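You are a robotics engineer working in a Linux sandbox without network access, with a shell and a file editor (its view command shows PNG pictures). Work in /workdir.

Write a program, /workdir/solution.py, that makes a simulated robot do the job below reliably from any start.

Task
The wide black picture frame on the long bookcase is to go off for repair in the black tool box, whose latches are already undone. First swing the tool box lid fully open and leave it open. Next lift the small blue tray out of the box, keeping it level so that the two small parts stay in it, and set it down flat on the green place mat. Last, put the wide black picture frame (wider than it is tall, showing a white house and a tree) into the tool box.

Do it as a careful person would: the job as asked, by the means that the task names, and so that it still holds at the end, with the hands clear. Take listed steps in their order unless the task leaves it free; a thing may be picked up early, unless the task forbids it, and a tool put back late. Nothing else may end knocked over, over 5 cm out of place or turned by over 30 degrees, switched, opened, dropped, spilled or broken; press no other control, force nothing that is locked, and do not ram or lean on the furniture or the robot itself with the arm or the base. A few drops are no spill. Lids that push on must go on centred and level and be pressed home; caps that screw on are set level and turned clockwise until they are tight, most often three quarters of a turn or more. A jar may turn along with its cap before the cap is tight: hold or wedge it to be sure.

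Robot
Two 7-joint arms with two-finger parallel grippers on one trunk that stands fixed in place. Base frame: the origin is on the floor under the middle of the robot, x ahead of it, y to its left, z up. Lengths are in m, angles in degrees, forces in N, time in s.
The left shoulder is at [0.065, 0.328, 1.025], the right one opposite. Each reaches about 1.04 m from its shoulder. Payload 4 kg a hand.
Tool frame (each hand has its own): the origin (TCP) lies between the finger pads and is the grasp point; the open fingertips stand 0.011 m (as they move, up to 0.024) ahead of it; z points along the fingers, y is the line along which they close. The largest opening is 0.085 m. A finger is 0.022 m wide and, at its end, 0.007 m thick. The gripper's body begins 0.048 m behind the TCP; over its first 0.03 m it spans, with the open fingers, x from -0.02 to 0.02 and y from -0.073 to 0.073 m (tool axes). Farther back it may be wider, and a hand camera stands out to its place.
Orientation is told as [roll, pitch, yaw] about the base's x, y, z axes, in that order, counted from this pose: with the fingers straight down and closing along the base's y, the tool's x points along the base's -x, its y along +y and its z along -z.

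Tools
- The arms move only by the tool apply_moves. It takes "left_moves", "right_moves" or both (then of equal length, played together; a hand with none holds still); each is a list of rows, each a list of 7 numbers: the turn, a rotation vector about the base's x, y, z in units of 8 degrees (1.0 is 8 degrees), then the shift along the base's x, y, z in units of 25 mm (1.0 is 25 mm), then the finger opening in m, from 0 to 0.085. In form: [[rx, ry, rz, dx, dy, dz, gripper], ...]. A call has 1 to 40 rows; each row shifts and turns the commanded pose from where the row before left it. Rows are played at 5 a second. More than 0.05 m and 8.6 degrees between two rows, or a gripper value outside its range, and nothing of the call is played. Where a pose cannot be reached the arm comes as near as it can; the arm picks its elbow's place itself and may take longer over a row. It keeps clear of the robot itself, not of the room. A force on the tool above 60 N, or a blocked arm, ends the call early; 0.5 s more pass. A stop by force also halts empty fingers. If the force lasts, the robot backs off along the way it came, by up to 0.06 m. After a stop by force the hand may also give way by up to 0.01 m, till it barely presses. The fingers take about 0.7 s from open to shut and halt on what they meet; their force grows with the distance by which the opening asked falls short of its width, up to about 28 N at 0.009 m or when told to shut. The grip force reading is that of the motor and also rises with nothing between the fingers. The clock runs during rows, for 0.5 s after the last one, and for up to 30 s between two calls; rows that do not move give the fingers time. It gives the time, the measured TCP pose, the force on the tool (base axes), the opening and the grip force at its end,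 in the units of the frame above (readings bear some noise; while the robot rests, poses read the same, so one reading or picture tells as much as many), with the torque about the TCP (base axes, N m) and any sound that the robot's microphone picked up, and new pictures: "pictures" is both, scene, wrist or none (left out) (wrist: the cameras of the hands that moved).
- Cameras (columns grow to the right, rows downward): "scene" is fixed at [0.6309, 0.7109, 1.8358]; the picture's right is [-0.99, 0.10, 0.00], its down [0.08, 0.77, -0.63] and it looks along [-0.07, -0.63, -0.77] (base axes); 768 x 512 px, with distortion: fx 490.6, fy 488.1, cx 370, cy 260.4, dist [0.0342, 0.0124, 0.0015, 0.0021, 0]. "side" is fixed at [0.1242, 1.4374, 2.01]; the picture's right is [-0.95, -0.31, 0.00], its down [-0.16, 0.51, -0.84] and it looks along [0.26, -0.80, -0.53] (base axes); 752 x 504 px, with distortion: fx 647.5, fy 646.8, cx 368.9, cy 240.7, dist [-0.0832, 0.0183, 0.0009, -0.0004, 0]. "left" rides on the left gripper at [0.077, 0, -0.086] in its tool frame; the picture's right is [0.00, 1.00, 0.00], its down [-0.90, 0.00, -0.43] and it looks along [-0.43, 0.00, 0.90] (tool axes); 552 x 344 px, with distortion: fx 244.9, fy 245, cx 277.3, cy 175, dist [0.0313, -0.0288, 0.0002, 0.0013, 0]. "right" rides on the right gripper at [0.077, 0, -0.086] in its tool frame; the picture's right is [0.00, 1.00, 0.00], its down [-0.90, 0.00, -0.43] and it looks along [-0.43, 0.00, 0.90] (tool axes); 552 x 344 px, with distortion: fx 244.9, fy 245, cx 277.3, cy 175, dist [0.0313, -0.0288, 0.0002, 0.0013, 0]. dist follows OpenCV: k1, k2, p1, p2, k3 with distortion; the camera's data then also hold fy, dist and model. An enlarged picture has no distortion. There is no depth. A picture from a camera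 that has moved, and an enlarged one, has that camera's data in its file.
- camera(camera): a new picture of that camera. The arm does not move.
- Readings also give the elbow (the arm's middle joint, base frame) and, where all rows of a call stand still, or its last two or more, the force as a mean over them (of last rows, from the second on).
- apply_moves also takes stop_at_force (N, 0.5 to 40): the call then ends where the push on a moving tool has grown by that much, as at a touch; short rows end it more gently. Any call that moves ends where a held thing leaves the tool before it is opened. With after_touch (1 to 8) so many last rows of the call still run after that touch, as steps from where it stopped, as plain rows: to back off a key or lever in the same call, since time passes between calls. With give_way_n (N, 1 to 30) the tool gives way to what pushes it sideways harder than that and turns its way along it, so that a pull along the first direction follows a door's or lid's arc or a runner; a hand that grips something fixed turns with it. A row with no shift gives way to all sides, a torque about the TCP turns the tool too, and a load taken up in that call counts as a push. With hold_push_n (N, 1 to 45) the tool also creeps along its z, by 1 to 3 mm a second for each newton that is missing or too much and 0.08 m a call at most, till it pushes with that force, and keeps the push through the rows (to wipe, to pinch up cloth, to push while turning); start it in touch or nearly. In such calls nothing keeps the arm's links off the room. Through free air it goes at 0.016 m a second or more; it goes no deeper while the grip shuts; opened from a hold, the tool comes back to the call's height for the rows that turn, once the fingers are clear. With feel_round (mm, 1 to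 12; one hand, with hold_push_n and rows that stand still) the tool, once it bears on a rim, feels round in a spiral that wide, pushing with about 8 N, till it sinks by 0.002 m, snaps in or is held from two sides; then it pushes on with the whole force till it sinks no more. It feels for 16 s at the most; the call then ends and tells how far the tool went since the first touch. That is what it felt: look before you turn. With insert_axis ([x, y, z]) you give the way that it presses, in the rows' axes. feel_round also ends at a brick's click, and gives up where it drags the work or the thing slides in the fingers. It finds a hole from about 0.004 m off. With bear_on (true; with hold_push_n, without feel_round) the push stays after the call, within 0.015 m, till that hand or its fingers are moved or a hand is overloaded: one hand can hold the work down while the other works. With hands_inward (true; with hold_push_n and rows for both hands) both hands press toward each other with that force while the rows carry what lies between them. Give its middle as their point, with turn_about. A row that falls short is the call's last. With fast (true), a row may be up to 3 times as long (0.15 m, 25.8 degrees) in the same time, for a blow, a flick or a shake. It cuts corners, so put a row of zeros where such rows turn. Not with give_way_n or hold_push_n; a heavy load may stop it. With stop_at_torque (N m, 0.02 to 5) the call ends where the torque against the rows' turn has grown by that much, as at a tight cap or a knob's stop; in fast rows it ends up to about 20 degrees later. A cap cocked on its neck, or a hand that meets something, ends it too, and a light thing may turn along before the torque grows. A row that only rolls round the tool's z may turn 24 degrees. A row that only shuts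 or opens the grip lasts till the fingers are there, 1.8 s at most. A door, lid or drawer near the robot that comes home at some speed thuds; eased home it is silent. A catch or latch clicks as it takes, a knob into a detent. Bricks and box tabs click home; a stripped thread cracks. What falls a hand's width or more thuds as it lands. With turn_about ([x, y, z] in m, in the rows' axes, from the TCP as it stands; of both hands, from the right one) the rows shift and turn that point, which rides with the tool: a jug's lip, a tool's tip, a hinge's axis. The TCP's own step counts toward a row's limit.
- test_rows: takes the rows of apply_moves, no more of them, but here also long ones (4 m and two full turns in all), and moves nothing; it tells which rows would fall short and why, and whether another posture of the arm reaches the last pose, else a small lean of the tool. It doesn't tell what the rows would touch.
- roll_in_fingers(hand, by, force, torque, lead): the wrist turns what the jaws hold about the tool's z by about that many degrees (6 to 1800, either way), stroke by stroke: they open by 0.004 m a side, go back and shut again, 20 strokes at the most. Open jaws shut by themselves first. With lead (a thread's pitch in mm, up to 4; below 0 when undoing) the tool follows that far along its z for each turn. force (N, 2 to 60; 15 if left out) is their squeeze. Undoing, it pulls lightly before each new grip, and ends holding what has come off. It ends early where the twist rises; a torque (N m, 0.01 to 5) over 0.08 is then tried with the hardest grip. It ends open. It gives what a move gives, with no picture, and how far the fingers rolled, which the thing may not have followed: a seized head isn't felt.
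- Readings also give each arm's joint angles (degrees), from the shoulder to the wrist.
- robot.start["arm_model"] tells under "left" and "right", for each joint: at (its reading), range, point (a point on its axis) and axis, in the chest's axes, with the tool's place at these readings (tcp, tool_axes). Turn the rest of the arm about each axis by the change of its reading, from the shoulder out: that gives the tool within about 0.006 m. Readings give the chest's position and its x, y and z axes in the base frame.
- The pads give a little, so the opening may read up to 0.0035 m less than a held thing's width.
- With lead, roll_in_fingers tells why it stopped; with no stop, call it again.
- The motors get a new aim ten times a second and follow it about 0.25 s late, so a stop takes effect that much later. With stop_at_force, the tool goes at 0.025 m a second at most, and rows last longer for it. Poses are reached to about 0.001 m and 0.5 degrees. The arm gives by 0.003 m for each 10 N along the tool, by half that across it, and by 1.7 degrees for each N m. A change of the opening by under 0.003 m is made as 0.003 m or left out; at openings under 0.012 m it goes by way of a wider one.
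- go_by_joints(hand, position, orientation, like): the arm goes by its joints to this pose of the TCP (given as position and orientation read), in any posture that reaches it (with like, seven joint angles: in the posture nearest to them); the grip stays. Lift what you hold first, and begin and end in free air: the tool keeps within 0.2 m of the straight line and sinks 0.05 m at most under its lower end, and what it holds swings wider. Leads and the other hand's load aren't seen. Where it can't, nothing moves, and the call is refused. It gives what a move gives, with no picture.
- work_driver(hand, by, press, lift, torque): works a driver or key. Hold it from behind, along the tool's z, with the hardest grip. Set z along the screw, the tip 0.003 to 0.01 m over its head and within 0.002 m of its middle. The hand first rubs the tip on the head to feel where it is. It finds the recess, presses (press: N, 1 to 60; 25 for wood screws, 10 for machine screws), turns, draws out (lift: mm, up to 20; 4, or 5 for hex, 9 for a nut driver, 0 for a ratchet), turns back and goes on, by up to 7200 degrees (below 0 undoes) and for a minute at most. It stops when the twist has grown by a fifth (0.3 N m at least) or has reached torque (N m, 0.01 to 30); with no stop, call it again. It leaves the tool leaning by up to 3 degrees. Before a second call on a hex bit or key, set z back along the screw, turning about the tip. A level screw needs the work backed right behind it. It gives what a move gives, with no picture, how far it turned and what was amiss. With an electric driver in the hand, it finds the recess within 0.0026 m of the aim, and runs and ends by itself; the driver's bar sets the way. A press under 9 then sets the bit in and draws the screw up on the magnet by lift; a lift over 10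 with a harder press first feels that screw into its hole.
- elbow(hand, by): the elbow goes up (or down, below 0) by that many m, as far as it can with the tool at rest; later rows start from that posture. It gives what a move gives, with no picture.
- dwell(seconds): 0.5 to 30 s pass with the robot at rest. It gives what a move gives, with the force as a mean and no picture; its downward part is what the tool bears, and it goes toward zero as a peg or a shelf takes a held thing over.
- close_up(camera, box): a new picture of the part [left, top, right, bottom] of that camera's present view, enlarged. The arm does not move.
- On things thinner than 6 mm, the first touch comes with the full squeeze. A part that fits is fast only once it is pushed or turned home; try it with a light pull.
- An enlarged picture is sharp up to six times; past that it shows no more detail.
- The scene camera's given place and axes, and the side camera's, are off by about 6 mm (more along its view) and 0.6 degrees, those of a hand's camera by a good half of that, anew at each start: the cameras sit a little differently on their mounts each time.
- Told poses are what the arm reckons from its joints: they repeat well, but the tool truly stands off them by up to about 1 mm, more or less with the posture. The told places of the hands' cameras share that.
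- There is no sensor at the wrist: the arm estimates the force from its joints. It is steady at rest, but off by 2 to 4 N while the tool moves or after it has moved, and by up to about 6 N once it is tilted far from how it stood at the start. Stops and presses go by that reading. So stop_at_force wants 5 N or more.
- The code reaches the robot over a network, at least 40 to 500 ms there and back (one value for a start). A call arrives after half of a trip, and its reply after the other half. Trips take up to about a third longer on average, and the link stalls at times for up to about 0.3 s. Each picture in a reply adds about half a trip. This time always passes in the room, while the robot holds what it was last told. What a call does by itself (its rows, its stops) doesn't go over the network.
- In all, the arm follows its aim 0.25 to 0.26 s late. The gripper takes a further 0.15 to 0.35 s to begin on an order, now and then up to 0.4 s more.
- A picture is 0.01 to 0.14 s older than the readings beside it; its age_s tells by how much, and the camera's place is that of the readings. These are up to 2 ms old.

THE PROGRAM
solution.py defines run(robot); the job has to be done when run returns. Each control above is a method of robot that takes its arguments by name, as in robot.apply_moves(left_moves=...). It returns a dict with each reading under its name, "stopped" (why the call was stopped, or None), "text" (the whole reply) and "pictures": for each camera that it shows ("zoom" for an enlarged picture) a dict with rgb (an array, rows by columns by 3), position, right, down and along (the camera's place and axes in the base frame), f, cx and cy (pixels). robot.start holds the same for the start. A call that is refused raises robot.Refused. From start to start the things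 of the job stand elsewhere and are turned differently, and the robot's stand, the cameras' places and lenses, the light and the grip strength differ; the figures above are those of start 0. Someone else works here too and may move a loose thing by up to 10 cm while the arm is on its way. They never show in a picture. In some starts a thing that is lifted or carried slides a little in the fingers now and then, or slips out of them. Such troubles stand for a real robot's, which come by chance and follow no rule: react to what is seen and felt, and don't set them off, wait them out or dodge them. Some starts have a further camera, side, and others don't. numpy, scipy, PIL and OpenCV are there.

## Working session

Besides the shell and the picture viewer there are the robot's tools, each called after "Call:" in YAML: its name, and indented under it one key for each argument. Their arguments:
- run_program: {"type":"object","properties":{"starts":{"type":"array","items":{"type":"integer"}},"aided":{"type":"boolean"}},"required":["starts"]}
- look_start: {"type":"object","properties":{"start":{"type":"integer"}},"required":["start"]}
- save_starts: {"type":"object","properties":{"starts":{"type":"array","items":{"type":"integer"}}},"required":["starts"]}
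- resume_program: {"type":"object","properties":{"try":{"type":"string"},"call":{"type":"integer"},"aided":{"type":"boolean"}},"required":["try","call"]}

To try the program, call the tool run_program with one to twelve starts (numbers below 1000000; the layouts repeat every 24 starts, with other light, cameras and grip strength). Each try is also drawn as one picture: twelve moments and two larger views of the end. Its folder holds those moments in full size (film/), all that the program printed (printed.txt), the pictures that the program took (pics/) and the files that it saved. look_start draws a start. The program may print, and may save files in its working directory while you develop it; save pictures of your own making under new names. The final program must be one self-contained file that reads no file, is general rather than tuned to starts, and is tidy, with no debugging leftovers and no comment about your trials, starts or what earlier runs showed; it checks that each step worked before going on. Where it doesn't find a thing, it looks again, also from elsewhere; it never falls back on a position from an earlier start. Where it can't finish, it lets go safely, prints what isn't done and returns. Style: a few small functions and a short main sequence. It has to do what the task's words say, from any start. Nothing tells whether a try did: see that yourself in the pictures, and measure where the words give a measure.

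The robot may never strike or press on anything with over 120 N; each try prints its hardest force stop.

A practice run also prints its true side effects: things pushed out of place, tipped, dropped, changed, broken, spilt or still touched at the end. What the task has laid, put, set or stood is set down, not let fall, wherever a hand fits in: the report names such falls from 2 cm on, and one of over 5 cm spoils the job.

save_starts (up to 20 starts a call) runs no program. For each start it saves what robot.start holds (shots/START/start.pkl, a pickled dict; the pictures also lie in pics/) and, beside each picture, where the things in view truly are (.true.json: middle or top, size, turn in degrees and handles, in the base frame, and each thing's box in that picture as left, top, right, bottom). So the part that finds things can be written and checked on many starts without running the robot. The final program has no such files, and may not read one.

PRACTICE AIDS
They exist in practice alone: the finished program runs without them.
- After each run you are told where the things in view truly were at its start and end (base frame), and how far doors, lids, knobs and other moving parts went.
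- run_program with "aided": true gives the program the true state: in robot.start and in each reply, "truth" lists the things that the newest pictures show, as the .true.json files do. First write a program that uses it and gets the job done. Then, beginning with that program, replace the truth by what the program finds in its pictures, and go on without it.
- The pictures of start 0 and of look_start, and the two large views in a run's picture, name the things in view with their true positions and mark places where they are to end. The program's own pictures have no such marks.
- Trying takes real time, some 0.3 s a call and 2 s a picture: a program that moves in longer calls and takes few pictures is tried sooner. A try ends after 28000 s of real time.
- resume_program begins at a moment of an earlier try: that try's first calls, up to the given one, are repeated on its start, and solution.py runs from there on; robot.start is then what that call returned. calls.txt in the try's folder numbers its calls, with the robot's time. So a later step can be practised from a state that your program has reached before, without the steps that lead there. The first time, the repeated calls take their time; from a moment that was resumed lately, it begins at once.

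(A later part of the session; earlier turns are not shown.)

```bash
cd /workdir && ls && wc -l src/*.py dev/*.py && cat src/a_geom.py src/b_see.py
```

```text
dev
old
pics
runs
shots
solution.py
src
start0
tmp
  197 src/a_geom.py
  206 src/b_see.py
  113 src/c_arm.py
  161 src/d_plan.py
  212 src/e_steps.py
   31 dev/base.py
   19 dev/cam.py
   93 dev/debug.py
   14 dev/mont.py
   49 dev/off.py
   20 dev/t_plan.py
   21 dev/t_see.py
 1136 total
"""Open the tool box, move the blue tray to the green mat, stand the black frame in the box.

Things are found by fitting simple block models to the pictures. Grasps are chosen among many
candidates by reach and clearance, and every step is checked before the next one begins.
Poses are 4 x 4 matrices in the base frame; lengths are in m, angles in degrees.
"""
import collections
import copy
import itertools

import cv2
import numpy as np
from scipy.spatial.transform import Rotation

SHELF = 0.93            # height of the bookcase top
HANDS = ("left", "right")


class Trouble(Exception):
    """A step could not be done this time."""


# ---------------------------------------------------------------- geometry

def shift(x=0.0, y=0.0, z=0.0):
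    pose = np.eye(4)
    pose[:3, 3] = x, y, z
    return pose


def turn(axes, degrees):
    pose = np.eye(4)
    pose[:3, :3] = Rotation.from_euler(axes, degrees, degrees=True).as_matrix()
    return pose


def placed(x, y, yaw, z=SHELF):
    return shift(x, y, z) @ turn("z", yaw)


def inverse(pose):
    return np.linalg.inv(pose)


def apply(pose, points):
    """Points (n x 3) carried by one pose or by a stack of poses."""
    return points @ np.swapaxes(pose[..., :3, :3], -1, -2) + pose[..., None, :3, 3]


def difference(start, end):
    """The rotation vector and the shift that lead from one pose to another."""
    rotation = Rotation.from_matrix(end[:3, :3] @ start[:3, :3].T)
    return rotation.as_rotvec(degrees=True), end[:3, 3] - start[:3, 3]


def apart(start, ends):
    """The distance from one pose to each of the others."""
    return np.linalg.norm(ends[..., :3, 3] - start[:3, 3], axis=-1)


def swing(start, ends):
    """The angle of the turn from one pose to each of the others."""
    cosine = ((start[:3, :3] * ends[..., :3, :3]).sum((-1, -2)) - 1) / 2
    return np.degrees(np.arccos(np.clip(cosine, -1, 1)))


def near(one, other, distance, angle):
    return apart(one, other) < distance and swing(one, other) < angle


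def between(start, end, part):
    rotation, offset = difference(start, end)
    pose = shift(*(start[:3, 3] + part * offset))
    pose[:3, :3] = Rotation.from_rotvec(part * rotation, degrees=True).as_matrix() @ start[:3, :3]
    return pose


def upright(pose):
    return pose[2, 2] > 0.9


def heading(vector):
    return np.degrees(np.arctan2(vector[1], vector[0]))


def block(x, y, z, pose=np.eye(4)):
    """A cuboid, given by its three ranges in a frame, as (middle pose, half sizes)."""
    ranges = np.array([x, y, z], float)
    return pose @ shift(*ranges.mean(1)), np.ptp(ranges, axis=1) / 2


def moved(pose, blocks):
    return [(pose @ middle, half) for middle, half in blocks]


def grown(blocks, margin):
    return [(middle, half + margin) for middle, half in blocks]


def corners(blocks):
    signs = np.array(list(itertools.product((-1, 1), repeat=3)))
    return np.vstack([apply(middle, signs * half) for middle, half in blocks])


def surface(blocks, count):
    """About count points spread evenly over the blocks' faces, their normals, and the area of each."""
    area = sum(8 * half @ np.roll(half, 1) for _, half in blocks) / count
    points, normals = [], []
    for (middle, half), axis, side in itertools.product(blocks, range(3), (-1, 1)):
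        n = int(round(4 * half[axis - 1] * half[axis - 2] / area))
        face = np.full((n, 3), float(side))
        face[:, axis - 1] = 2 * (np.arange(n) + 0.5) / max(n, 1) - 1
        face[:, axis - 2] = 2 * ((np.arange(n) * 0.618034 + 0.5) % 1) - 1
        points.append(apply(middle, face * half))
        normals.append(np.tile(side * middle[:3, axis], (n, 1)))
    return np.vstack(points), np.vstack(normals), area


def clearance(poses, balls, blocks):
    """The least gap between balls (x, y, z, radius), carried by each of the poses, and the blocks."""
    gap = np.full(np.shape(poses)[:-2], np.inf)
    for middle, half in blocks:
        out = np.abs(apply(inverse(middle) @ poses, balls[:, :3])) - half
        distance = np.linalg.norm(np.maximum(out, 0), axis=-1) + np.minimum(out.max(-1), 0)
        gap = np.minimum(gap, (distance - balls[:, 3]).min(-1))
    return gap


# ---------------------------------------------------------------- the things
# Each thing's origin is the middle of its foot. The box's x points from its latches to its hinge.

RIM = 0.127             # height of the box's rim
FLOOR = 0.004           # height of the box's floor
OPEN = 100.0            # the lid's angle at its stop
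HINGE = shift(0.106, 0, 0.123)
LID_REACH = 0.209       # from the hinge to the lid's front face
WALL = 0.21             # from the box's middle to the wall behind it
EDGE = -0.137           # from the box's middle to the bookcase's front edge

SHUT_BOX = [block((-0.098, 0.098), (-0.195, 0.195), (0, 0.174))]
BODY = [block((-0.1, 0.1), (-0.197, 0.197), (0, RIM))]
LID = [block((-LID_REACH, -0.003), (-0.199, 0.199), (0.004, 0.055))]
BOX_WALLS = [block((-0.104, -0.093), (-0.2, 0.2), (0, RIM)), block((0.093, 0.112), (-0.2, 0.2), (0, RIM)),
             block((-0.1, 0.1), (-0.2, -0.189), (0, RIM)), block((-0.1, 0.1), (0.189, 0.2), (0, RIM))]
LATCHES = [block((-0.162, -0.1), (y - 0.026, y + 0.026), (0.082, 0.102)) for y in (-0.112, 0.112)]
BOOKCASE = [block((EDGE, WALL), (-2, 2), (-0.02, 0))]
BACK_WALL = [block((WALL, 1), (-2, 2), (0, 2))]

MAT_TOP = 0.003
MAT = [block((-0.117, 0.117), (-0.097, 0.097), (0, MAT_TOP))]

TRAY_END, TRAY_SIDE, TRAY_TOP, TRAY_WALL = 0.065, 0.05, 0.02, 0.004
TRAY = [block((-TRAY_SIDE, TRAY_SIDE), (-TRAY_END, TRAY_END), (0, TRAY_TOP))]
PART = [block((-0.008, 0.008), (-0.008, 0.008), (TRAY_WALL, 0.016))]

# The frame faces its -y. SLAB is the middle of its bottom edge, with z up along the leaning slab.
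FRAME_HALF, FRAME_TALL, FRAME_THICK, BORDER, STRUT_WIDTH = 0.086, 0.1445, 0.012, 0.012, 0.052
SLAB = shift(0, -0.0256, 0.0012) @ turn("x", -12)
STRUT = shift(0, 0.0295, 0) @ turn("x", 18.5)
FRAME = [block((-FRAME_HALF, FRAME_HALF), (-FRAME_THICK / 2, FRAME_THICK / 2), (0, FRAME_TALL), SLAB),
         block((-STRUT_WIDTH / 2, STRUT_WIDTH / 2), (-0.0015, 0.0015), (0, 0.094), STRUT)]
FACE_DOWN = shift(0, FRAME_TALL / 2, FRAME_THICK / 2) @ turn("x", 90) @ inverse(SLAB)


def lid_pose(box, angle):
    return box @ HINGE @ turn("y", angle)


def opened_box(box):
    return moved(box, BODY) + moved(lid_pose(box, OPEN), LID)


def on_mat(tray, mat, margin=0.0):
    return (np.abs(apply(inverse(mat) @ tray, corners(TRAY))[..., :2]) < MAT[0][1][:2] - margin).all((-1, -2))


def finger_reach(opening):
    """How far the fingertips stand ahead of the TCP; they swing on links 57 mm long."""
    return np.sqrt(0.0573 ** 2 - (opening / 2 - 0.0055) ** 2) - 0.033


def finger_balls(opening):
    tip = finger_reach(opening)
    return np.array([(x, side * (opening / 2 + 0.004), tip - back, 0.0045)
                     for side in (-1, 1) for x in (-0.0065, 0.0065) for back in (0.0045, 0.014, 0.024, 0.034)])


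def hand_balls(opening):
    """The gripper behind its finger pads, with camera, plug and wrist, as balls in the tool frame."""
    balls = [(0, 0, -0.07, 0.022), (0.084, 0, -0.1, 0.02), (0.055, 0, -0.115, 0.014)]
    balls += [(0, 0, z, 0.04) for z in np.arange(-0.13, -0.29, -0.025)] + [(0, 0, -0.31, 0.055)]
    for side in (-1, 1):
        balls += [(0, side * (opening / 2 + 0.016), -0.032, 0.016), (0, side * 0.03, -0.066, 0.019),
                  (0, side * (0.044 + opening / 8), -0.06, 0.019), (0, side * 0.045, -0.088, 0.02),
                  (-0.04, side * 0.006, -0.098, 0.018), (-0.04, side * 0.006, -0.113, 0.018),
                  (0.06, side * 0.03, -0.155, 0.02), (0.06, side * 0.01, -0.155, 0.02)]
    return np.array(balls)


# ---------------------------------------------------------------- seeing

DARK, PHOTO, GREEN, BLUE, VIVID = range(5)


def colour_evidence(rgb):
    """For each colour class a picture of how much each pixel speaks for it, from -1 to 1."""
    red, green, blue = cv2.GaussianBlur(rgb.astype(np.float32), (0, 0), 0.7).transpose(2, 0, 1)
    bright, warm = red + green + blue, red - blue
    blueness = ((blue - red) / (blue + red + 30) - 0.04) / 0.06
    dark = np.min([(0.52 - bright / np.percentile(bright, 88)) / 0.1,
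                   (0.40 - warm / max(np.percentile(warm, 88), 1)) / 0.1, -blueness], axis=0)
    over_red, over_blue = np.log((green + 8) / (red + 8)), np.log((green + 8) / (blue + 8))
    greenness = 0.7 * over_red + 0.3 * over_blue
    greenness = np.minimum((greenness - np.percentile(greenness, 25) - 0.125) / 0.06, (green - blue - 15) / 8)
    greenness[blueness > 0] = 0         # the tray may hide the mat
    vivid = np.maximum((-over_red - 0.2) / 0.15, (over_red + over_blue - 0.06) / 0.15)
    return np.clip([dark, np.minimum(-dark, 0), greenness, blueness, vivid], -1, 1).astype(np.float32)


class View:
    """One picture, freed of distortion, as colour evidence; there is none where the robot is in the way."""

    def __init__(self, picture, robot_balls):
        self.lens = np.array([[picture["f"], 0, picture["cx"]],
                              [0, picture.get("fy", picture["f"]), picture["cy"]], [0, 0, 1]], float)
        self.pose = shift(*picture["position"])
        self.pose[:3, :3] = np.transpose([picture["right"], picture["down"], picture["along"]])
        distortion = np.array(picture.get("dist", np.zeros(5)), float)
        self.maps = np.array([cv2.undistort(layer, self.lens, distortion)
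                              for layer in colour_evidence(picture["rgb"])])
        height, width = self.maps.shape[1:]
        rays = np.dstack(np.broadcast_arrays(*np.meshgrid(np.arange(width), np.arange(height)), 1))
        rays = rays[1::3, 1::3] @ inverse(self.lens).T
        self.rays = rays / np.linalg.norm(rays, axis=-1, keepdims=True)
        seen, radius = apply(inverse(self.pose), robot_balls[:, :3]), robot_balls[:, 3] + 0.004
        tangent = np.sqrt(np.maximum((seen ** 2).sum(1) - radius ** 2, 0))
        self.valid = ~((self.rays @ seen.T > tangent) & (tangent > 0.03)).any(-1)
        self.valid[[0, -1]] = self.valid[:, [0, -1]] = False

    def evidence(self, seen, colours):
        """For points in the camera's frame: whether they can be judged, and the evidence for their colours."""
        flat = seen[..., :2] / np.maximum(seen[..., 2:], 0.005)
        pixels = np.rint(flat * self.lens[[0, 1], [0, 1]] + self.lens[:2, 2]).astype(int)
        column = np.clip(pixels[..., 0], 0, self.maps.shape[2] - 2)
        row = np.clip(pixels[..., 1], 0, self.maps.shape[1] - 2)
        return self.valid[row // 3, column // 3], self.maps[colours, row, column]

    def meets(self, blocks):
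        """Which lines of sight pass through the blocks."""
        met = np.zeros_like(self.valid)
        for middle, half in blocks:
            local = inverse(middle) @ self.pose
            rays = self.rays @ local[:3, :3].T + 1e-12
            depths = np.array([(side * half - local[:3, 3]) / rays for side in (-1, 1)])
            met |= depths.max(0).min(-1) > np.maximum(depths.min(0).max(-1), 0)
        return met

    def without(self, blocks, backdrop=None):
        """This view with no evidence where the blocks are, nor beside the backdrop if one is given."""
        view = copy.copy(self)
        view.valid = self.valid & ~self.meets(blocks) & (self.meets(backdrop) if backdrop else True)
        return view


class Model:
    """Coloured points on a thing's surface, to be held against views."""

    def __init__(self, blocks, colour, count):
        self.points, self.normals, self.area = surface(blocks, count)
        self.colours = colour(self.points, self.normals) if callable(colour) else np.full(len(self.points), colour)

    def measure(self, poses, views):
        """For each pose: the evidence summed over the area that it would cover, and that area."""
        support, extent = np.zeros((2, len(poses)))
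        for view, first in itertools.product(views, range(0, len(poses), 2000)):
            part = slice(first, first + 2000)
            relative = (inverse(view.pose) @ poses[part]).astype(np.float32)
            seen = apply(relative, self.points.astype(np.float32))
            normals = self.normals.astype(np.float32) @ np.swapaxes(relative[:, :3, :3], 1, 2)
            facing = np.maximum(-np.einsum("pnk,pnk->pn", seen, normals), 0)
            valid, evidence = view.evidence(seen, self.colours)
            weight = self.area * facing / np.einsum("pnk,pnk->pn", seen, seen) ** 1.5 * valid
            support[part] += (weight * evidence).sum(1)
            extent[part] += (weight * (self.colours != PHOTO)).sum(1)
        return support, extent

    def match(self, poses, views, doubt=0.001):
        """How well the views agree with each pose, from -1 to 1; near 0 where it covers less than the doubt."""
        support, extent = self.measure(np.reshape(poses, (-1, 4, 4)), views)
        return support / (extent + doubt)

    def refine(self, pose, views, step=0.008):
        """The best pose near by, found by sliding and turning the thing on its support."""
        while step > 0.0004:
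            origin = shift(*apply(pose, self.points).mean(0))
            trials = np.array([origin @ placed(step * x, step * y, 500 * step * yaw, 0) @ inverse(origin) @ pose
                               for x, y, yaw in itertools.product((0, -1, 1), repeat=3)])
            best = self.measure(trials, views)[0].argmax()
            pose, step = trials[best], step if best else step / 2
        return pose


def grid(xs, ys, yaws, base=np.eye(4)):
    """Poses at all the given places and turns in the base pose's frame."""
    spots = np.array([shift(x, y) for x in xs for y in ys])
    turns = np.array([turn("z", yaw) for yaw in yaws])
    return (base @ spots[:, None] @ turns[None]).reshape(-1, 4, 4)


def best_fit(blocks, colour, views, *groups, tries=1):
    """Refine the most promising poses of each group; gives the best one and how well it matches."""
    coarse, fine, found = Model(blocks, colour, 250), Model(blocks, colour, 5000), []
    for poses in groups:
        support, extent = coarse.measure(poses, views)
        promise = support + 0.5 * extent        # a partial overlap counts for a start
        for _ in range(tries):
            rough = poses[promise.argmax()]
            pose = fine.refine(rough, views)
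            found.append(pose if apart(pose, poses).min() < 0.03 else rough)
            promise[(apart(rough, poses) < 0.04) & (swing(rough, poses) < 32)] = -np.inf
    pose = found[fine.measure(np.array(found), views)[0].argmax()]
    return pose, fine.match(pose, views, 0.01)[0]


def frame_colours(points, normals):
    """Dark, but for what lies behind the photo as seen from the front."""
    on_slab = apply(inverse(SLAB), points)
    photo = ((normals @ SLAB[:3, 1] < -0.8) & (np.abs(on_slab[:, 0]) < FRAME_HALF - BORDER)
             & ((np.abs(on_slab[:, 2] - FRAME_TALL / 2) < FRAME_TALL / 2 - BORDER) | (on_slab[:, 1] > 0)))
    return np.where(photo, PHOTO, DARK)


def locate_box(views):
    """The shut box, anywhere about the robot: a dark block in light surroundings, its hinge on the far side."""
    places = np.arange(-1.1, 1.1, 0.03)
    poses = grid(places, places, np.arange(0, 360, 10), shift(z=SHELF))
    distance = np.linalg.norm(poses[:, :2, 3], axis=1)
    ahead = np.einsum("pk,pk->p", poses[:, :2, 0], poses[:, :2, 3])
    poses = poses[(distance < 1.05) & (ahead > 0.45) & (poses[:, 0, 3] > -0.1)]
    inside = Model(SHUT_BOX, DARK, 150).match(poses, views, 0.03)
    score = inside - np.maximum(Model(grown(SHUT_BOX, 0.07), DARK, 150).match(poses, views), 0)
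    model = Model(SHUT_BOX, DARK, 8000)
    pose = model.refine(poses[score.argmax()], views)
    return pose, model.match(pose, views)[0]


def on_top(views, box):
    """The views of what stands on the bookcase; the box and the dark things below the edge tell nothing."""
    return [view.without(grown(opened_box(box), 0.008), moved(box, BOOKCASE + BACK_WALL)) for view in views]


def over_rim(views, box):
    """The views without those walls of the box that hide its inside."""
    def front_walls(x, y):
        return grown(moved(box, itertools.compress(BOX_WALLS, (x < -0.1, x > 0.1, y < -0.2, y > 0.2))), 0.004)
    return [view.without(front_walls(*(inverse(box) @ view.pose)[:2, 3])) for view in views]


def beside(box, step, yaws):
    """Poses all over the bookcase on both sides of the box."""
    sides = np.arange(0.23, 0.72, step)
    return grid(np.arange(EDGE + 0.015, WALL - 0.02, step), np.r_[-sides, sides], yaws, box)


def locate_mat(views, box):
    return best_fit(MAT, GREEN, on_top(views, box), beside(box, 0.02, range(0, 180, 15)))


def locate_tray(views, box):
    """The tray on the floor of the box or on the bookcase."""
    inside = grid(np.arange(-0.05, 0.051, 0.0125), np.arange(-0.14, 0.141, 0.0125), range(0, 180, 10), box)
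    outside = beside(box, 0.025, range(0, 180, 15))
    return best_fit(TRAY, BLUE, over_rim(views, box), inside @ shift(z=FLOOR), outside @ shift(z=MAT_TOP))


def locate_frame(views, box):
    """The frame on the bookcase, standing or fallen on its face."""
    views = on_top(views, box)
    pose, match = best_fit(FRAME, frame_colours, views, beside(box, 0.015, range(0, 360, 12)),
                           beside(box, 0.03, range(0, 180, 15)) @ FACE_DOWN, tries=5)
    if not upright(pose):       # then only the strut, where it shows beside the slab, tells top from bottom
        both = np.array([pose, pose @ inverse(FACE_DOWN) @ turn("z", 180) @ FACE_DOWN])
        views = [view.without(grown(moved(pose, FRAME[:1]), 0.005)) for view in views]
        pose = both[Model(FRAME[1:], DARK, 1000).measure(both, views)[0].argmax()]
    return pose, match


def locate_parts(views, tray):
    """Where the small red and green parts lie, in the tray's frame."""
    seen = Model(TRAY, BLUE, 3000).refine(tray, views, 0.004)
    spots = grid(np.arange(-0.04, 0.041, 0.002), np.arange(-0.056, 0.057, 0.002), [0])
    match, parts = Model(PART, VIVID, 150).match(seen @ spots, views, 0.0001), []
    while match.max() > 0.25 and len(parts) < 2:
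        parts.append(spots[match.argmax()])
        match[np.linalg.norm(spots[:, :3, 3] - parts[-1][:3, 3], axis=1) < 0.015] = -1
    return parts


def lid_angle(views, box):
    angles = np.arange(0, 112, 2.0)
    poses = np.array([lid_pose(box, angle) for angle in angles])
    views = [view.without(moved(box, BODY)) for view in views]
    return angles[Model(LID, DARK, 3000).measure(poses, views)[0].argmax()]
```

```bash
cd /workdir && cat src/c_arm.py src/d_plan.py
```

```text
# ---------------------------------------------------------------- the arms

UPPER_ARM, FOREARM, WRIST = 0.421, 0.314, 0.31
FAST, BRISK, GENTLE, CREEP = 0.04, 0.018, 0.012, 0.002      # the length of a row
WIDE = 0.085


def pointing(azimuth, pitch, roll=0.0):
    """Fingers down with the camera ahead, then pitched forward, faced round and rolled."""
    return turn("z", azimuth) @ turn("y", -pitch) @ turn("x", 180) @ turn("z", roll)


def fill_in(way, step=0.02, angle=8.0):
    """The poses along a way, no farther apart than a step and an angle."""
    poses = [way[0]]
    for start, end in zip(way, way[1:]):
        rotation, offset = difference(start, end)
        count = int(np.ceil(max(np.linalg.norm(offset) / step, np.linalg.norm(rotation) / angle, 1e-6)))
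        poses += [between(start, end, (n + 1) / count) for n in range(count)]
    return np.array(poses)


class Arm:
    def __init__(self, robot, name):
        self.robot, self.name = robot, name
        self.reading = robot.start
        self.opening = WIDE
        self.shoulder = np.add(robot.start["chest position"], robot.start["arm_model"][name]["point"][1])

    def read(self, what):
        return np.array(self.reading[f"{self.name}_{what}"], float)

    @property
    def pose(self):
        return shift(*self.read("position")) @ turn("xyz", self.read("orientation")) @ turn("y", 180)

    def balls(self):
        """The whole arm as balls in the base frame."""
        hand = np.vstack([finger_balls(self.read("opening")), hand_balls(self.read("opening"))])
        hand[:, :3] = apply(self.pose, hand[:, :3])
        joints = [self.shoulder, self.read("elbow"), (self.pose @ shift(z=-WRIST))[:3, 3]]
        links = np.vstack([np.linspace(start, end, 12) for start, end in zip(joints, joints[1:])])
        return np.vstack([hand, np.c_[links, np.full(len(links), 0.06)]])

    def strain(self, poses):
        """How near the poses come to the limits of reach and wrist bend: 0 is easy, infinite is too far."""
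        along = poses[..., :3, 2]
        span = poses[..., :3, 3] - WRIST * along - self.shoulder
        length = np.linalg.norm(span, axis=-1)
        span = span / length[..., None]
        up = np.array([0, 0, 1.0]) - span[..., 2:] * span
        up /= np.linalg.norm(up, axis=-1, keepdims=True)
        cosine = np.clip((length ** 2 + FOREARM ** 2 - UPPER_ARM ** 2) / (2 * length * FOREARM), -1, 1)[..., None]
        forearm = cosine * span - np.sqrt(1 - cosine ** 2) * up
        bend = np.degrees(np.arccos(np.clip((forearm * along).sum(-1), -1, 1)))
        worst = np.max([(length - 0.64) / 0.088, (0.34 - length) / 0.08, (bend - 92) / 24], axis=0)
        return np.where(worst > 1, np.inf, np.maximum(worst, 0) ** 2)

    def rows(self, way, step, angle=None):
        poses = fill_in([self.pose, *way], step, angle or min(7.5, 350 * step))
        steps = [difference(start, end) for start, end in zip(poses, poses[1:])]
        return [[*(rotation / 8).tolist(), *(offset / 0.025).tolist(), self.opening] for rotation, offset in steps]

    def can_follow(self, way):
        reply = self.robot.test_rows(**{f"{self.name}_moves": self.rows(way, 1.0, 90)})
        return not any("fall short" in key for key in reply)

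    def play(self, rows, **options):
        for first in range(0, len(rows), 40):
            self.reading = self.robot.apply_moves(**{f"{self.name}_moves": rows[first:first + 40]}, **options)
            if self.reading["stopped"]:
                break

    def move(self, way, step=FAST, **options):
        """Follow the way to its end; a stop or a shortfall is trouble."""
        self.play(self.rows(way, step), **options)
        if not near(self.pose, way[-1], 0.008, 4):
            raise Trouble(f"the {self.name} hand did not get there ({self.reading['stopped'] or 'out of reach'})")

    def touch(self, goal, step=CREEP, force=5.0):
        """Go toward the goal till something is felt."""
        self.play(self.rows([goal], step, 2), stop_at_force=force)

    def grip(self, opening):
        self.opening = opening
        self.play([[0, 0, 0, 0, 0, 0, opening]] * 3)

    def holds(self, width):
        """Whether the fingers are kept apart by a thing of about that width."""
        return abs(self.read("opening") - width) < 0.006 and self.read("opening") > self.opening + 0.002

    def ready(self, target=None, azimuth=0.0):
        """A pose in free air, close to the body, from which the hand's camera looks toward a target or an azimuth."""
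        if target is not None:
            azimuth = heading(target[:2, 3] - self.shoulder[:2])
        return placed(*self.shoulder[:2], azimuth, 1.26) @ shift(0.36) @ pointing(0, 52)

    def rest(self):
        """Draw the empty hand back and up, and go to the ready pose with the elbow up and the wrist untwisted."""
        home = self.ready()
        if near(self.pose, home, 0.005, 2):
            return
        if np.linalg.norm(self.pose[:2, 3] - self.shoulder[:2]) > 0.38:
            back = self.pose @ shift(z=-0.055)
            self.move([back, shift(z=max(SHELF + RIM + 0.05 - back[2, 3], 0)) @ back], GENTLE)
            self.move([self.ready(self.pose)])
        self.opening = WIDE
        self.move([shift(z=max(home[2, 3] - 0.04 - self.pose[2, 3], 0)) @ self.pose])
        orientation = Rotation.from_matrix((home @ turn("y", 180))[:3, :3]).as_euler("xyz", degrees=True)
        self.reading = self.robot.go_by_joints(hand=self.name, position=home[:3, 3].tolist(),
                                               orientation=orientation.tolist(), like=[0, -23, 0, 102, 0, 50, 0])


# ---------------------------------------------------------------- choosing ways

LIP, LIP_WIDTH = shift(-0.218, 0, 0.007), 0.07      # the tab on the lid's front, in the hinge's frame
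CARRY = RIM + 0.025                                 # how high a load is lifted to pass over the rim

# held is the tool's pose in the thing's frame. Each entry is a pair of such poses, one in which the open
# fingers come astride the thing and one in which they shut; it lets the hand come at a slant, at a cost.
Grasp = collections.namedtuple("Grasp", "opening width held entries costs")
Plan = collections.namedtuple("Plan", "opening width way")


def whole_hand(opening):
    return np.vstack([finger_balls(opening), hand_balls(opening)])


def as_balls(blocks):
    points = np.vstack([surface(blocks, 300)[0], corners(blocks)])
    return np.c_[points, np.zeros(len(points))]


def box_obstacles(box):
    """What a hand or its load must keep off when the lid stands open."""
    return moved(box, BOX_WALLS + LATCHES + BACK_WALL) + moved(lid_pose(box, OPEN), LID)


def narrowness(poses, balls, obstacles, least=0.005):
    """The cost of coming near the obstacles; it is infinite where the gap is less than the least."""
    gaps = clearance(poses, balls, obstacles)
    return np.where(gaps > least, 0.008 / np.maximum(gaps, least), np.inf)


def cheapest_first(options):
    return (option[1:] for option in sorted(options, key=lambda option: option[0]) if option[0] < np.inf)


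def first_that_works(arm, plans, what):
    for plan in itertools.islice(plans, 40):
        if arm.can_follow(plan.way):
            return plan
    raise Trouble(f"no way to the {what} was found")


def lip_pose(box, angle, stance):
    """Where the hand is when it pinches the lip's two ends so that the lid swings clear of the pads' corners."""
    lip = (lid_pose(box, angle) @ LIP)[:3, 3]
    below_middle = 0.0052 + 0.009 * stance[2, 2]
    pivot = shift(-below_middle * np.sign(stance[2, 0]), 0, finger_reach(LIP_WIDTH) - 0.0036 - 0.0005 * stance[2, 2])
    return placed(*lip[:2], heading(box[:2, 0]), lip[2]) @ stance @ inverse(pivot)


def lid_plans(arm, box):
    """Ways to come to the lip and swing it, the easiest first. The lip pivots, so the hand keeps its stance."""
    obstacles, options = moved(box, grown(SHUT_BOX, 0.005) + LATCHES + BOOKCASE), []
    for pitch, roll in itertools.product((90, 83, 76, 68, 60, 52), (0, 180)):
        arc = [lip_pose(box, angle, pointing(0, pitch, roll)) for angle in np.linspace(0, OPEN, 5)]
        way = [shift(*-0.03 * box[:3, 0]) @ shift(z=0.025) @ arc[0], *arc, arc[-1] @ shift(z=-0.055)]
        if clearance(fill_in([arm.pose, way[0]]), whole_hand(WIDE), obstacles).min() > 0.005:
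            options.append((arm.strain(np.array(way)).max() + (90 - pitch) / 40 + swing(arm.pose, way[0]) / 180, way))
    return (Plan(WIDE, LIP_WIDTH, way) for way, in cheapest_first(options))


def lift_spots(box, pose, load, obstacles):
    """Poses just off the ground near a thing, where it is well over the bookcase and has the lid behind it."""
    centre = shift(*apply(pose, load[:, :3]).mean(0)) @ turn("z", heading(box[:2, 0]))
    spots = grid(np.arange(-0.175, 0.076, 0.025), np.arange(-0.12, 0.121, 0.04), (0, -20, 20), centre)
    spots = shift(z=0.012) @ spots @ inverse(centre) @ pose
    depths = apply(inverse(box) @ spots, load[:, :3])[..., 0]
    return spots[(depths.mean(1) > -0.04) & (depths.max(1) < 0.1) & (clearance(spots, load, obstacles) > 0.004)]


def carry_plans(arm, box, blocks, pose, grasps, goals, goal_costs, obstacles):
    """Ways (hover, astride, shut, raised, lifted, over the goal, at the goal) to carry a thing, the best first."""
    load, up = as_balls(blocks), shift(z=CARRY)
    raised = lift_spots(box, pose, load, obstacles)
    lifted = shift(z=CARRY - 0.012) @ shift(*-0.015 * box[:3, 0]) @ raised
    options = []
    for grasp in grasps if len(raised) else []:
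        hand, entries = whole_hand(grasp.opening), pose @ grasp.entries
        entry_costs = grasp.costs + (arm.strain(entries) + narrowness(entries, hand, obstacles)).max(1)
        if entry_costs.min() == np.inf:
            continue
        lift_costs = (narrowness(raised @ grasp.held, hand, obstacles) + arm.strain(lifted @ grasp.held)
                      + apart(pose, raised) / 0.06 + swing(pose, raised) / 40)
        costs = (entry_costs.min() + lift_costs.min() + swing(arm.pose, pose @ grasp.held) / 120
                 + goal_costs + swing(pose, goals) / 160
                 + narrowness(goals @ grasp.held, hand, obstacles) + arm.strain(up @ goals @ grasp.held))
        entry, spot = entries[entry_costs.argmin()], lift_costs.argmin()
        options += [(costs[n], grasp, entry, np.array([raised[spot], lifted[spot], up @ goals[n], goals[n]]))
                    for n in np.argsort(costs)[:4]]
    least = min(0.003, clearance(pose, load, obstacles) - 0.003)
    for grasp, entry, stations in cheapest_first(options):
        hand = whole_hand(grasp.opening)
        for hover in (entry[0] @ shift(z=-0.09), shift(z=0.1) @ entry[0]):
            way = [hover, *entry, *stations @ grasp.held]
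            if (arm.strain(fill_in(way)).max() < np.inf
                    and clearance(fill_in([arm.pose, hover]), hand, moved(pose, blocks)).min() > 0.008
                    and clearance(fill_in([arm.pose, *way]), hand, obstacles).min() > 0.004
                    and clearance(fill_in([pose, *stations]), load, obstacles).min() > least):
                yield Plan(grasp.opening, grasp.width, way)
                break


def leaning(opening, width, held, cost, most):
    """A grasp in which the hand may come leaning along its closing line; it rights itself as it lifts."""
    slants = np.arange(-most, most + 1, 7)
    picks = np.array([held @ shift(z=-abs(slant) / 3600) @ turn("x", slant) for slant in slants])
    return Grasp(opening, width, held, np.stack([picks, picks], axis=1), cost + abs(slants) / 5)


def tray_grasps(parts, opening=0.032):
    """Pinches of the tray's wall that keep clear of the parts in it."""
    walls = [(yaw, TRAY_END - 0.002) for yaw in (0, 180)] + [(yaw, TRAY_SIDE - 0.002) for yaw in (90, 270)]
    fingers = np.vstack([finger_balls(opening), finger_balls(opening / 3)])
    parts = [one for part in parts for one in moved(part, PART)]
    for (yaw, wall), along, facing, pitch in itertools.product(walls, np.arange(-0.03, 0.031, 0.01),
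                                                               (0, 180), range(-10, 36, 5)):
        height = TRAY_WALL + 0.002 + 0.024 * np.cos(np.radians(pitch)) + 0.011 * abs(np.sin(np.radians(pitch)))
        held = turn("z", yaw) @ shift(along, wall, height) @ pointing(facing, pitch)
        if clearance(held, fingers, parts) > 0.004:
            yield leaning(opening, TRAY_WALL, held, abs(along) / 0.03 + abs(pitch) / 60, most=14)


def tray_plans(arm, box, tray, parts, mat):
    """Ways to a place well inside the mat; the hand keeps off whatever stands past the mat."""
    goals = grid((-0.02, 0, 0.02), (-0.015, 0, 0.015), range(0, 360, 15), mat @ shift(z=MAT_TOP))
    goals = goals[on_mat(goals, mat, margin=0.012)]
    sides = apply(inverse(box) @ mat, corners(MAT))[:, 1]
    past = (sides.max() + 0.01, 2) if sides.mean() > 0 else (-2, sides.min() - 0.01)
    obstacles = box_obstacles(box) + [block((EDGE, WALL), past, (0, 0.14), box)]
    return carry_plans(arm, box, TRAY, tray, tray_grasps(parts), goals, apart(mat, goals) / 0.06, obstacles)


def edge_grasps(opening=0.055):
    """Pinches of the standing frame's top edge; a hand that comes at a slant first tips the frame toward itself."""
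    tips = np.arange(-32, 33, 8)
    feet = [shift(y=-0.026 if tip > 0 else 0.03) for tip in tips]
    tipped = np.array([foot @ turn("x", tip) @ inverse(foot) for foot, tip in zip(feet, tips)])
    for along, slant, facing in itertools.product((0, 0.025, -0.025, 0.05, -0.05), range(-60, 61, 15), (0, 180)):
        depth = min(0.02, 0.036 * np.cos(np.radians(slant)) - 0.02 * abs(np.sin(np.radians(slant))))
        held = SLAB @ shift(along, 0, FRAME_TALL - depth) @ turn("y", slant) @ pointing(facing, 0)
        entries = np.stack([tipped @ held] * 2, axis=1)
        entries[:, 0, :3, 3] = held[:3, 3]
        if clearance(held, hand_balls(2 * FRAME_THICK), FRAME) > 0.004:
            yield Grasp(opening, FRAME_THICK, held, entries, (along / 0.045) ** 2 + (slant / 60) ** 2 + (tips / 14) ** 2)


def strut_grasps(opening=0.075):
    """Pinches across the strut of the frame that lies on its face."""
    for facing, pitch in itertools.product((90, 270), range(-40, 41, 5)):
        held = inverse(FACE_DOWN) @ shift(0, 0.036, FRAME_THICK + 0.026) @ pointing(facing, pitch)
        yield leaning(opening, STRUT_WIDTH, held, abs(pitch) / 60, most=21)


def frame_plans(arm, box, frame):
    """Ways to a place on the floor of the box, with the frame standing or lying as it does now."""
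    posture, grasps = (np.eye(4), edge_grasps()) if upright(frame) else (FACE_DOWN, strut_grasps())
    goals = grid((-0.025, 0, 0.025), np.arange(-0.12, 0.121, 0.03), range(0, 360, 10), box @ shift(z=FLOOR)) @ posture
    costs = 2 * narrowness(goals, as_balls(FRAME), moved(box, BOX_WALLS), least=0.016)
    return carry_plans(arm, box, FRAME, frame, grasps, goals[costs < np.inf], costs[costs < np.inf], box_obstacles(box))
```

```bash
cd /workdir && cat src/e_steps.py dev/debug.py dev/build.sh
```

```text
# ---------------------------------------------------------------- the job

class Cell:
    """The robot's arms and cameras, and where the box was last seen."""

    def __init__(self, robot):
        self.robot = robot
        self.arms = [Arm(robot, name) for name in HANDS]
        self.box = None

    def look(self, *cameras):
        balls = np.vstack([arm.balls() for arm in self.arms])
        return [View(self.robot.camera(camera=name)["pictures"][name], balls)
                for name in cameras or self.robot.start["pictures"]]

    def nearest(self, pose):
        return min(self.arms, key=lambda arm: apart(pose, shift(*arm.shoulder)))

    def rest(self):
        for arm in self.arms:
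            arm.rest()

    def find(self, what, locate, least):
        """Look for a thing; where it is not seen, turn the hands' cameras to either side and look again."""
        for azimuth in (None, -30, 30):
            if azimuth:
                self.rest()
                for arm in self.arms:
                    arm.move([arm.ready(azimuth=azimuth)])
            pose, match = locate(self.look())
            if match > least:
                return pose
        raise Trouble(f"the {what} was not found")

    def stands_open(self):
        """Whether the lid is seen open; if so, and the box has been shifted, note its new place."""
        views = self.look()
        seen = Model(opened_box(np.eye(4)), DARK, 8000).refine(self.box, views, 0.016)
        if lid_angle(views, seen) < 75:
            return False
        if apart(self.box, seen) > 0.018:
            self.box = seen
        return True


def straddle_lip(arm, box, stance):
    """Lower the open fingers past the lip's ends, farther to one side if a finger lands on it."""
    for sideways in (0, 0.009, -0.009):
        guess = box @ shift(y=sideways)
        goal = lip_pose(guess, 0, stance)
        arm.move([shift(z=0.025) @ goal], GENTLE)
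        arm.touch(goal, force=8.0)
        if arm.pose[2, 3] < goal[2, 3] + 0.004:
            return guess
    raise Trouble("the fingers did not get past the lid's lip")


def pinch_lip(arm, box, stance):
    """Try the fingers step by step to find the lip's front edge, then pinch it; tells where the box truly is."""
    def finds_lip(guess):
        arm.grip(WIDE)
        arm.move([lip_pose(guess, 0, stance)], GENTLE)
        arm.grip(LIP_WIDTH - 0.01)
        return arm.holds(LIP_WIDTH)

    on_lip = finds_lip(box)
    for _ in range(5):
        if arm.holds(LIP_WIDTH):        # the hand has given way toward the lip's middle
            box = box @ shift(y=(inverse(box) @ arm.pose)[1, 3])
        box = box @ shift(-0.004 if on_lip else 0.004)
        if finds_lip(box) != on_lip:
            box = box @ shift(0.0115 if on_lip else 0.0075)
            if finds_lip(box):
                return box
    raise Trouble("the lid's lip was missed")


def open_lid(cell):
    if cell.box is not None and cell.stands_open():
        return
    box = cell.find("tool box", locate_box, 0.5)
    arm = cell.nearest(box)
    arm.move([arm.ready(box)])
    model = Model(SHUT_BOX, DARK, 20000)
    cell.box = model.refine(box, cell.look(*HANDS))
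    hover = first_that_works(arm, lid_plans(arm, cell.box), "lid").way[0]
    stance = inverse(cell.box) @ hover
    stance[:3, 3] = 0
    arm.move([hover])
    try:
        cell.box = pinch_lip(arm, straddle_lip(arm, cell.box, stance), stance)
        arm.move([lip_pose(cell.box, angle, stance) for angle in np.arange(2.5, OPEN + 1, 2.5)], GENTLE)
    finally:
        arm.grip(WIDE)
    arm.rest()
    if not cell.stands_open():
        raise Trouble("the lid did not stay open")


def confirm(what, model, views, pose, leeway):
    """The thing's pose as the views have it, if it still is about where it was."""
    seen = model.refine(pose, views, leeway / 4)
    if model.match(seen, views)[0] < 0.15 or not near(seen, pose, leeway, 600 * leeway):
        raise Trouble(f"the {what} is not where it was")
    return seen


def approach(cell, arm, what, model, sift, plans, pose):
    """Hover over a thing, plan again with what is seen from there, and come astride it; gives the plan."""
    def hover():
        plan = first_that_works(arm, plans(pose), what)
        arm.opening = plan.opening
        arm.move(plan.way[:1])
        return plan

    hover()
    pose = confirm(what, model, sift(cell.look(), cell.box), pose, 0.03)
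    plan = hover()
    arm.move(plan.way[1:2], GENTLE, stop_at_force=12.0)
    confirm(what, model, sift(cell.look(arm.name), cell.box), pose, 0.015)
    arm.move(plan.way[2:3], CREEP)
    return plan


def set_down(arm, goal):
    """Lower the load till it bears; tells whether that was near the goal. The load may have slid a little."""
    arm.touch(shift(z=0.03) @ goal, GENTLE)
    height = np.inf
    while height - 0.004 > arm.pose[2, 3] > goal[2, 3] + 0.004:
        height = arm.pose[2, 3]
        arm.touch(shift(z=-0.008) @ goal)
    return apart(goal, arm.pose) < 0.035


def carry(arm, what, plan):
    """Shut the fingers, follow the plan's way and let go at its end; after trouble the load is put back."""
    way = plan.way[2:]
    arm.grip(0.0)
    try:
        if not arm.holds(plan.width):
            raise Trouble(f"the {what} was missed")
        arm.move(way[1:-1], BRISK)
        if not set_down(arm, way[-1]):
            raise Trouble(f"the {what} met something on its way down")
        if not arm.holds(plan.width):
            raise Trouble(f"the {what} slipped out")
    except Trouble:
        if arm.holds(plan.width):
            come = fill_in(way)
            arm.play(arm.rows([*come[apart(arm.pose, come).argmin():0:-1], shift(z=0.03) @ way[0]], GENTLE))
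            set_down(arm, way[0])
        raise
    finally:
        arm.grip(plan.opening)


def move_tray(cell):
    open_lid(cell)
    mat = cell.find("mat", lambda views: locate_mat(views, cell.box), 0.25)
    arm = cell.nearest(between(cell.box, mat, 0.3))
    arm.move([arm.ready(cell.box)])
    tray = cell.find("tray", lambda views: locate_tray(views, cell.box), 0.3)
    if not on_mat(tray, mat):
        def plans(pose):
            parts = locate_parts(over_rim(cell.look(arm.name), cell.box), pose)
            return tray_plans(arm, cell.box, pose, parts, mat)

        carry(arm, "tray", approach(cell, arm, "tray", Model(TRAY, BLUE, 3000), over_rim, plans, tray))
        arm.rest()
        views = cell.look()
        tray, match = locate_tray(views, cell.box)
        if match < 0.3 or not on_mat(tray, locate_mat(views, cell.box)[0]):
            raise Trouble("the tray is not seen on the mat")
    arm.move([arm.ready(tray)])
    if len(locate_parts(cell.look(arm.name), tray)) < 2:
        print("Not done: one of the two small parts is not seen in the tray")


def stow_frame(cell):
    def plans(pose):
        return frame_plans(arm, cell.box, pose)

    open_lid(cell)
    frame = cell.find("frame", lambda views: locate_frame(views, cell.box), 0.15)
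    arm = cell.nearest(frame)
    arm.move([arm.ready(frame)])
    carry(arm, "frame", approach(cell, arm, "frame", Model(FRAME, frame_colours, 5000), on_top, plans, frame))


def attempt(cell, step, tries=5):
    """Do a step, and after trouble clear the hands and do it again; tells whether it got done."""
    for _ in range(tries):
        try:
            cell.rest()
            step(cell)
            return True
        except (Trouble, cell.robot.Refused) as trouble:
            print(f"{step.__name__}: {trouble}")
    return False


def run(robot):
    cell = Cell(robot)
    steps = {"open the lid": open_lid, "set the tray on the mat": move_tray, "put the frame in the box": stow_frame}
    for what in list(steps):
        if not attempt(cell, steps[what]):
            break
        del steps[what]
    attempt(cell, Cell.rest)
    print("Not done: " + "; ".join(steps) if steps else "Done.")


# ================================================================ development only
import pickle, time, traceback
np.set_printoptions(suppress=True, precision=1, linewidth=220)
TRUE = {}
LOG = []
_out = open('log.txt', 'w')
_print = print


def print(*a):
    _print(*a, file=_out); _out.flush()
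    if not str(a[0]).startswith((' ', 'lid')): _print(*a)


def _true(things):
    for t in things or []:
        if t['name'] == 'tool box lid':
            a = heading(t['axis']) - 90
            TRUE['box'] = placed(t['pivot'][0], t['pivot'][1], a) @ shift(-0.106); TRUE['lid'] = t['now']
        if t['name'] == 'cork place mat': TRUE['mat'] = placed(*t['centre'][:2], t['yaw'] + 90)
        if t['name'] == 'label dish': TRUE['tray'] = placed(*t['centre'][:2], t['yaw'] + 90, t['foot_top_z'][0])
        if t['name'] == 'picture frame' and abs(t['size'][0] - 0.172) < .002:
            TRUE['frame'] = placed(*t['centre'][:2], t['yaw'], t['foot_top_z'][0])


def _err(name, a, sym=360):
    s = '%s at %s yaw %.1f' % (name, (a[:3, 3] * 1000).round(), heading(a[:2, 0]))
    if name in TRUE:
        b = TRUE[name]; d = heading(a[:2, 0]) - heading(b[:2, 0])
        s += ' ERR %s' % np.r_[(a[:3, 3] - b[:3, 3]) * 1000, (d + sym / 2) % sym - sym / 2]
    return s


class _Spy:
    def __init__(s, robot):
        s._r = robot; s.start = robot.start; s.Refused = robot.Refused; s.n = 0
        _true(robot.start.get('truth')); LOG.append(('start', {}, robot.start))

    def __getattr__(s, name):
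        f = getattr(s._r, name)

        def call(**k):
            s.n += 1
            rows = k.get('left_moves') or k.get('right_moves')
            spy = name == 'apply_moves' and 'truth' in s.start and rows[-1][6] == 0.0
            if spy: k['pictures'] = 'wrist'
            try:
                r = f(**k)
            except s._r.Refused as e:
                print('  #%d %s REFUSED %s' % (s.n, name, e)); raise
            _true(r.get('truth')); LOG.append((name, k, r))
            if name == 'test_rows':
                if any('short' in key for key in r): print('  #%d test %s' % (s.n, r['text'][:150]))
            elif name in ('camera', 'close_up'):
                if 'truth' in r and LOG[-2][0] != 'camera': print('  #%d look' % s.n, [(t['name'][:9], t['centre'], t.get('tilt', t.get('now'))) for t in r['truth'] if t['name'] in ('label dish', 'tool box lid') or t['name'] == 'picture frame' and abs(t['size'][0] - 0.172) < .002])
            else:
                h = k.get('hand') or ('left' if 'left_moves' in k else 'right')
                extra = {a: b for a, b in k.items() if 'moves' not in a and a not in ('hand', 'position', 'orientation', 'like')}
                print('  #%d %s t%.0f n%d p%s o%s F%s op%.1f q%s %s %s %s' % (
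                    s.n, h[0], r['time'], len(k.get(h + '_moves', [])), np.array(r[h + '_position']) * 1000, np.array(r[h + '_orientation']).round().astype(int),
                    np.array(r[h + '_contact_force']), r[h + '_opening'] * 1000, np.array(r[h + '_joint angles']).round().astype(int),
                    extra or '', (r['stopped'] or '')[:70], [(a, b) for a, b in r.items() if 'sound' in a or 'heard' in a] or ''))
                if spy: print('      held', [(t['name'][:9], ((np.array(t['centre']) - r[h + '_position']) * 1000).round().tolist(), t.get('tilt')) for t in r['truth'] if t['name'] in ('label dish', 'picture frame') and np.linalg.norm(np.array(t['centre']) - r[h + '_position']) < 0.2])
            return r
        return call


def _watch(fn, name, sym):
    def call(*a, **k):
        t = time.process_time(); r = fn(*a, **k)
        print(' *', _err(name, r[0], sym), 'match %.2f' % r[1], '%.1fs' % (time.process_time() - t)); return r
    return call


locate_box = _watch(locate_box, 'box', 360)
locate_mat = _watch(locate_mat, 'mat', 180)
locate_tray = _watch(locate_tray, 'tray', 180)
locate_frame = _watch(locate_frame, 'frame', 360)
_la = lid_angle
lid_angle = lambda *a: (lambda r: (print(' * lid', r, TRUE.get('lid')), r)[1])(_la(*a))
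Cell.__setattr__ = lambda s, k, v: (object.__setattr__(s, k, v), k == 'box' and v is not None and print(' * cell', _err('box', v)))[0]
_run = run


def run(robot):
    try:
        _run(_Spy(robot))
    except Exception:
        print(traceback.format_exc())
    finally:
        pickle.dump(LOG, open('log.pkl', 'wb'))
#!/bin/bash
cd /workdir
if [ "$1" = final ]; then cat src/[a-e]_*.py > solution.py; else cat src/[a-e]_*.py dev/debug.py > solution.py; fi
python3 -m py_compile solution.py && wc -l solution.py; rm -rf __pycache__
```

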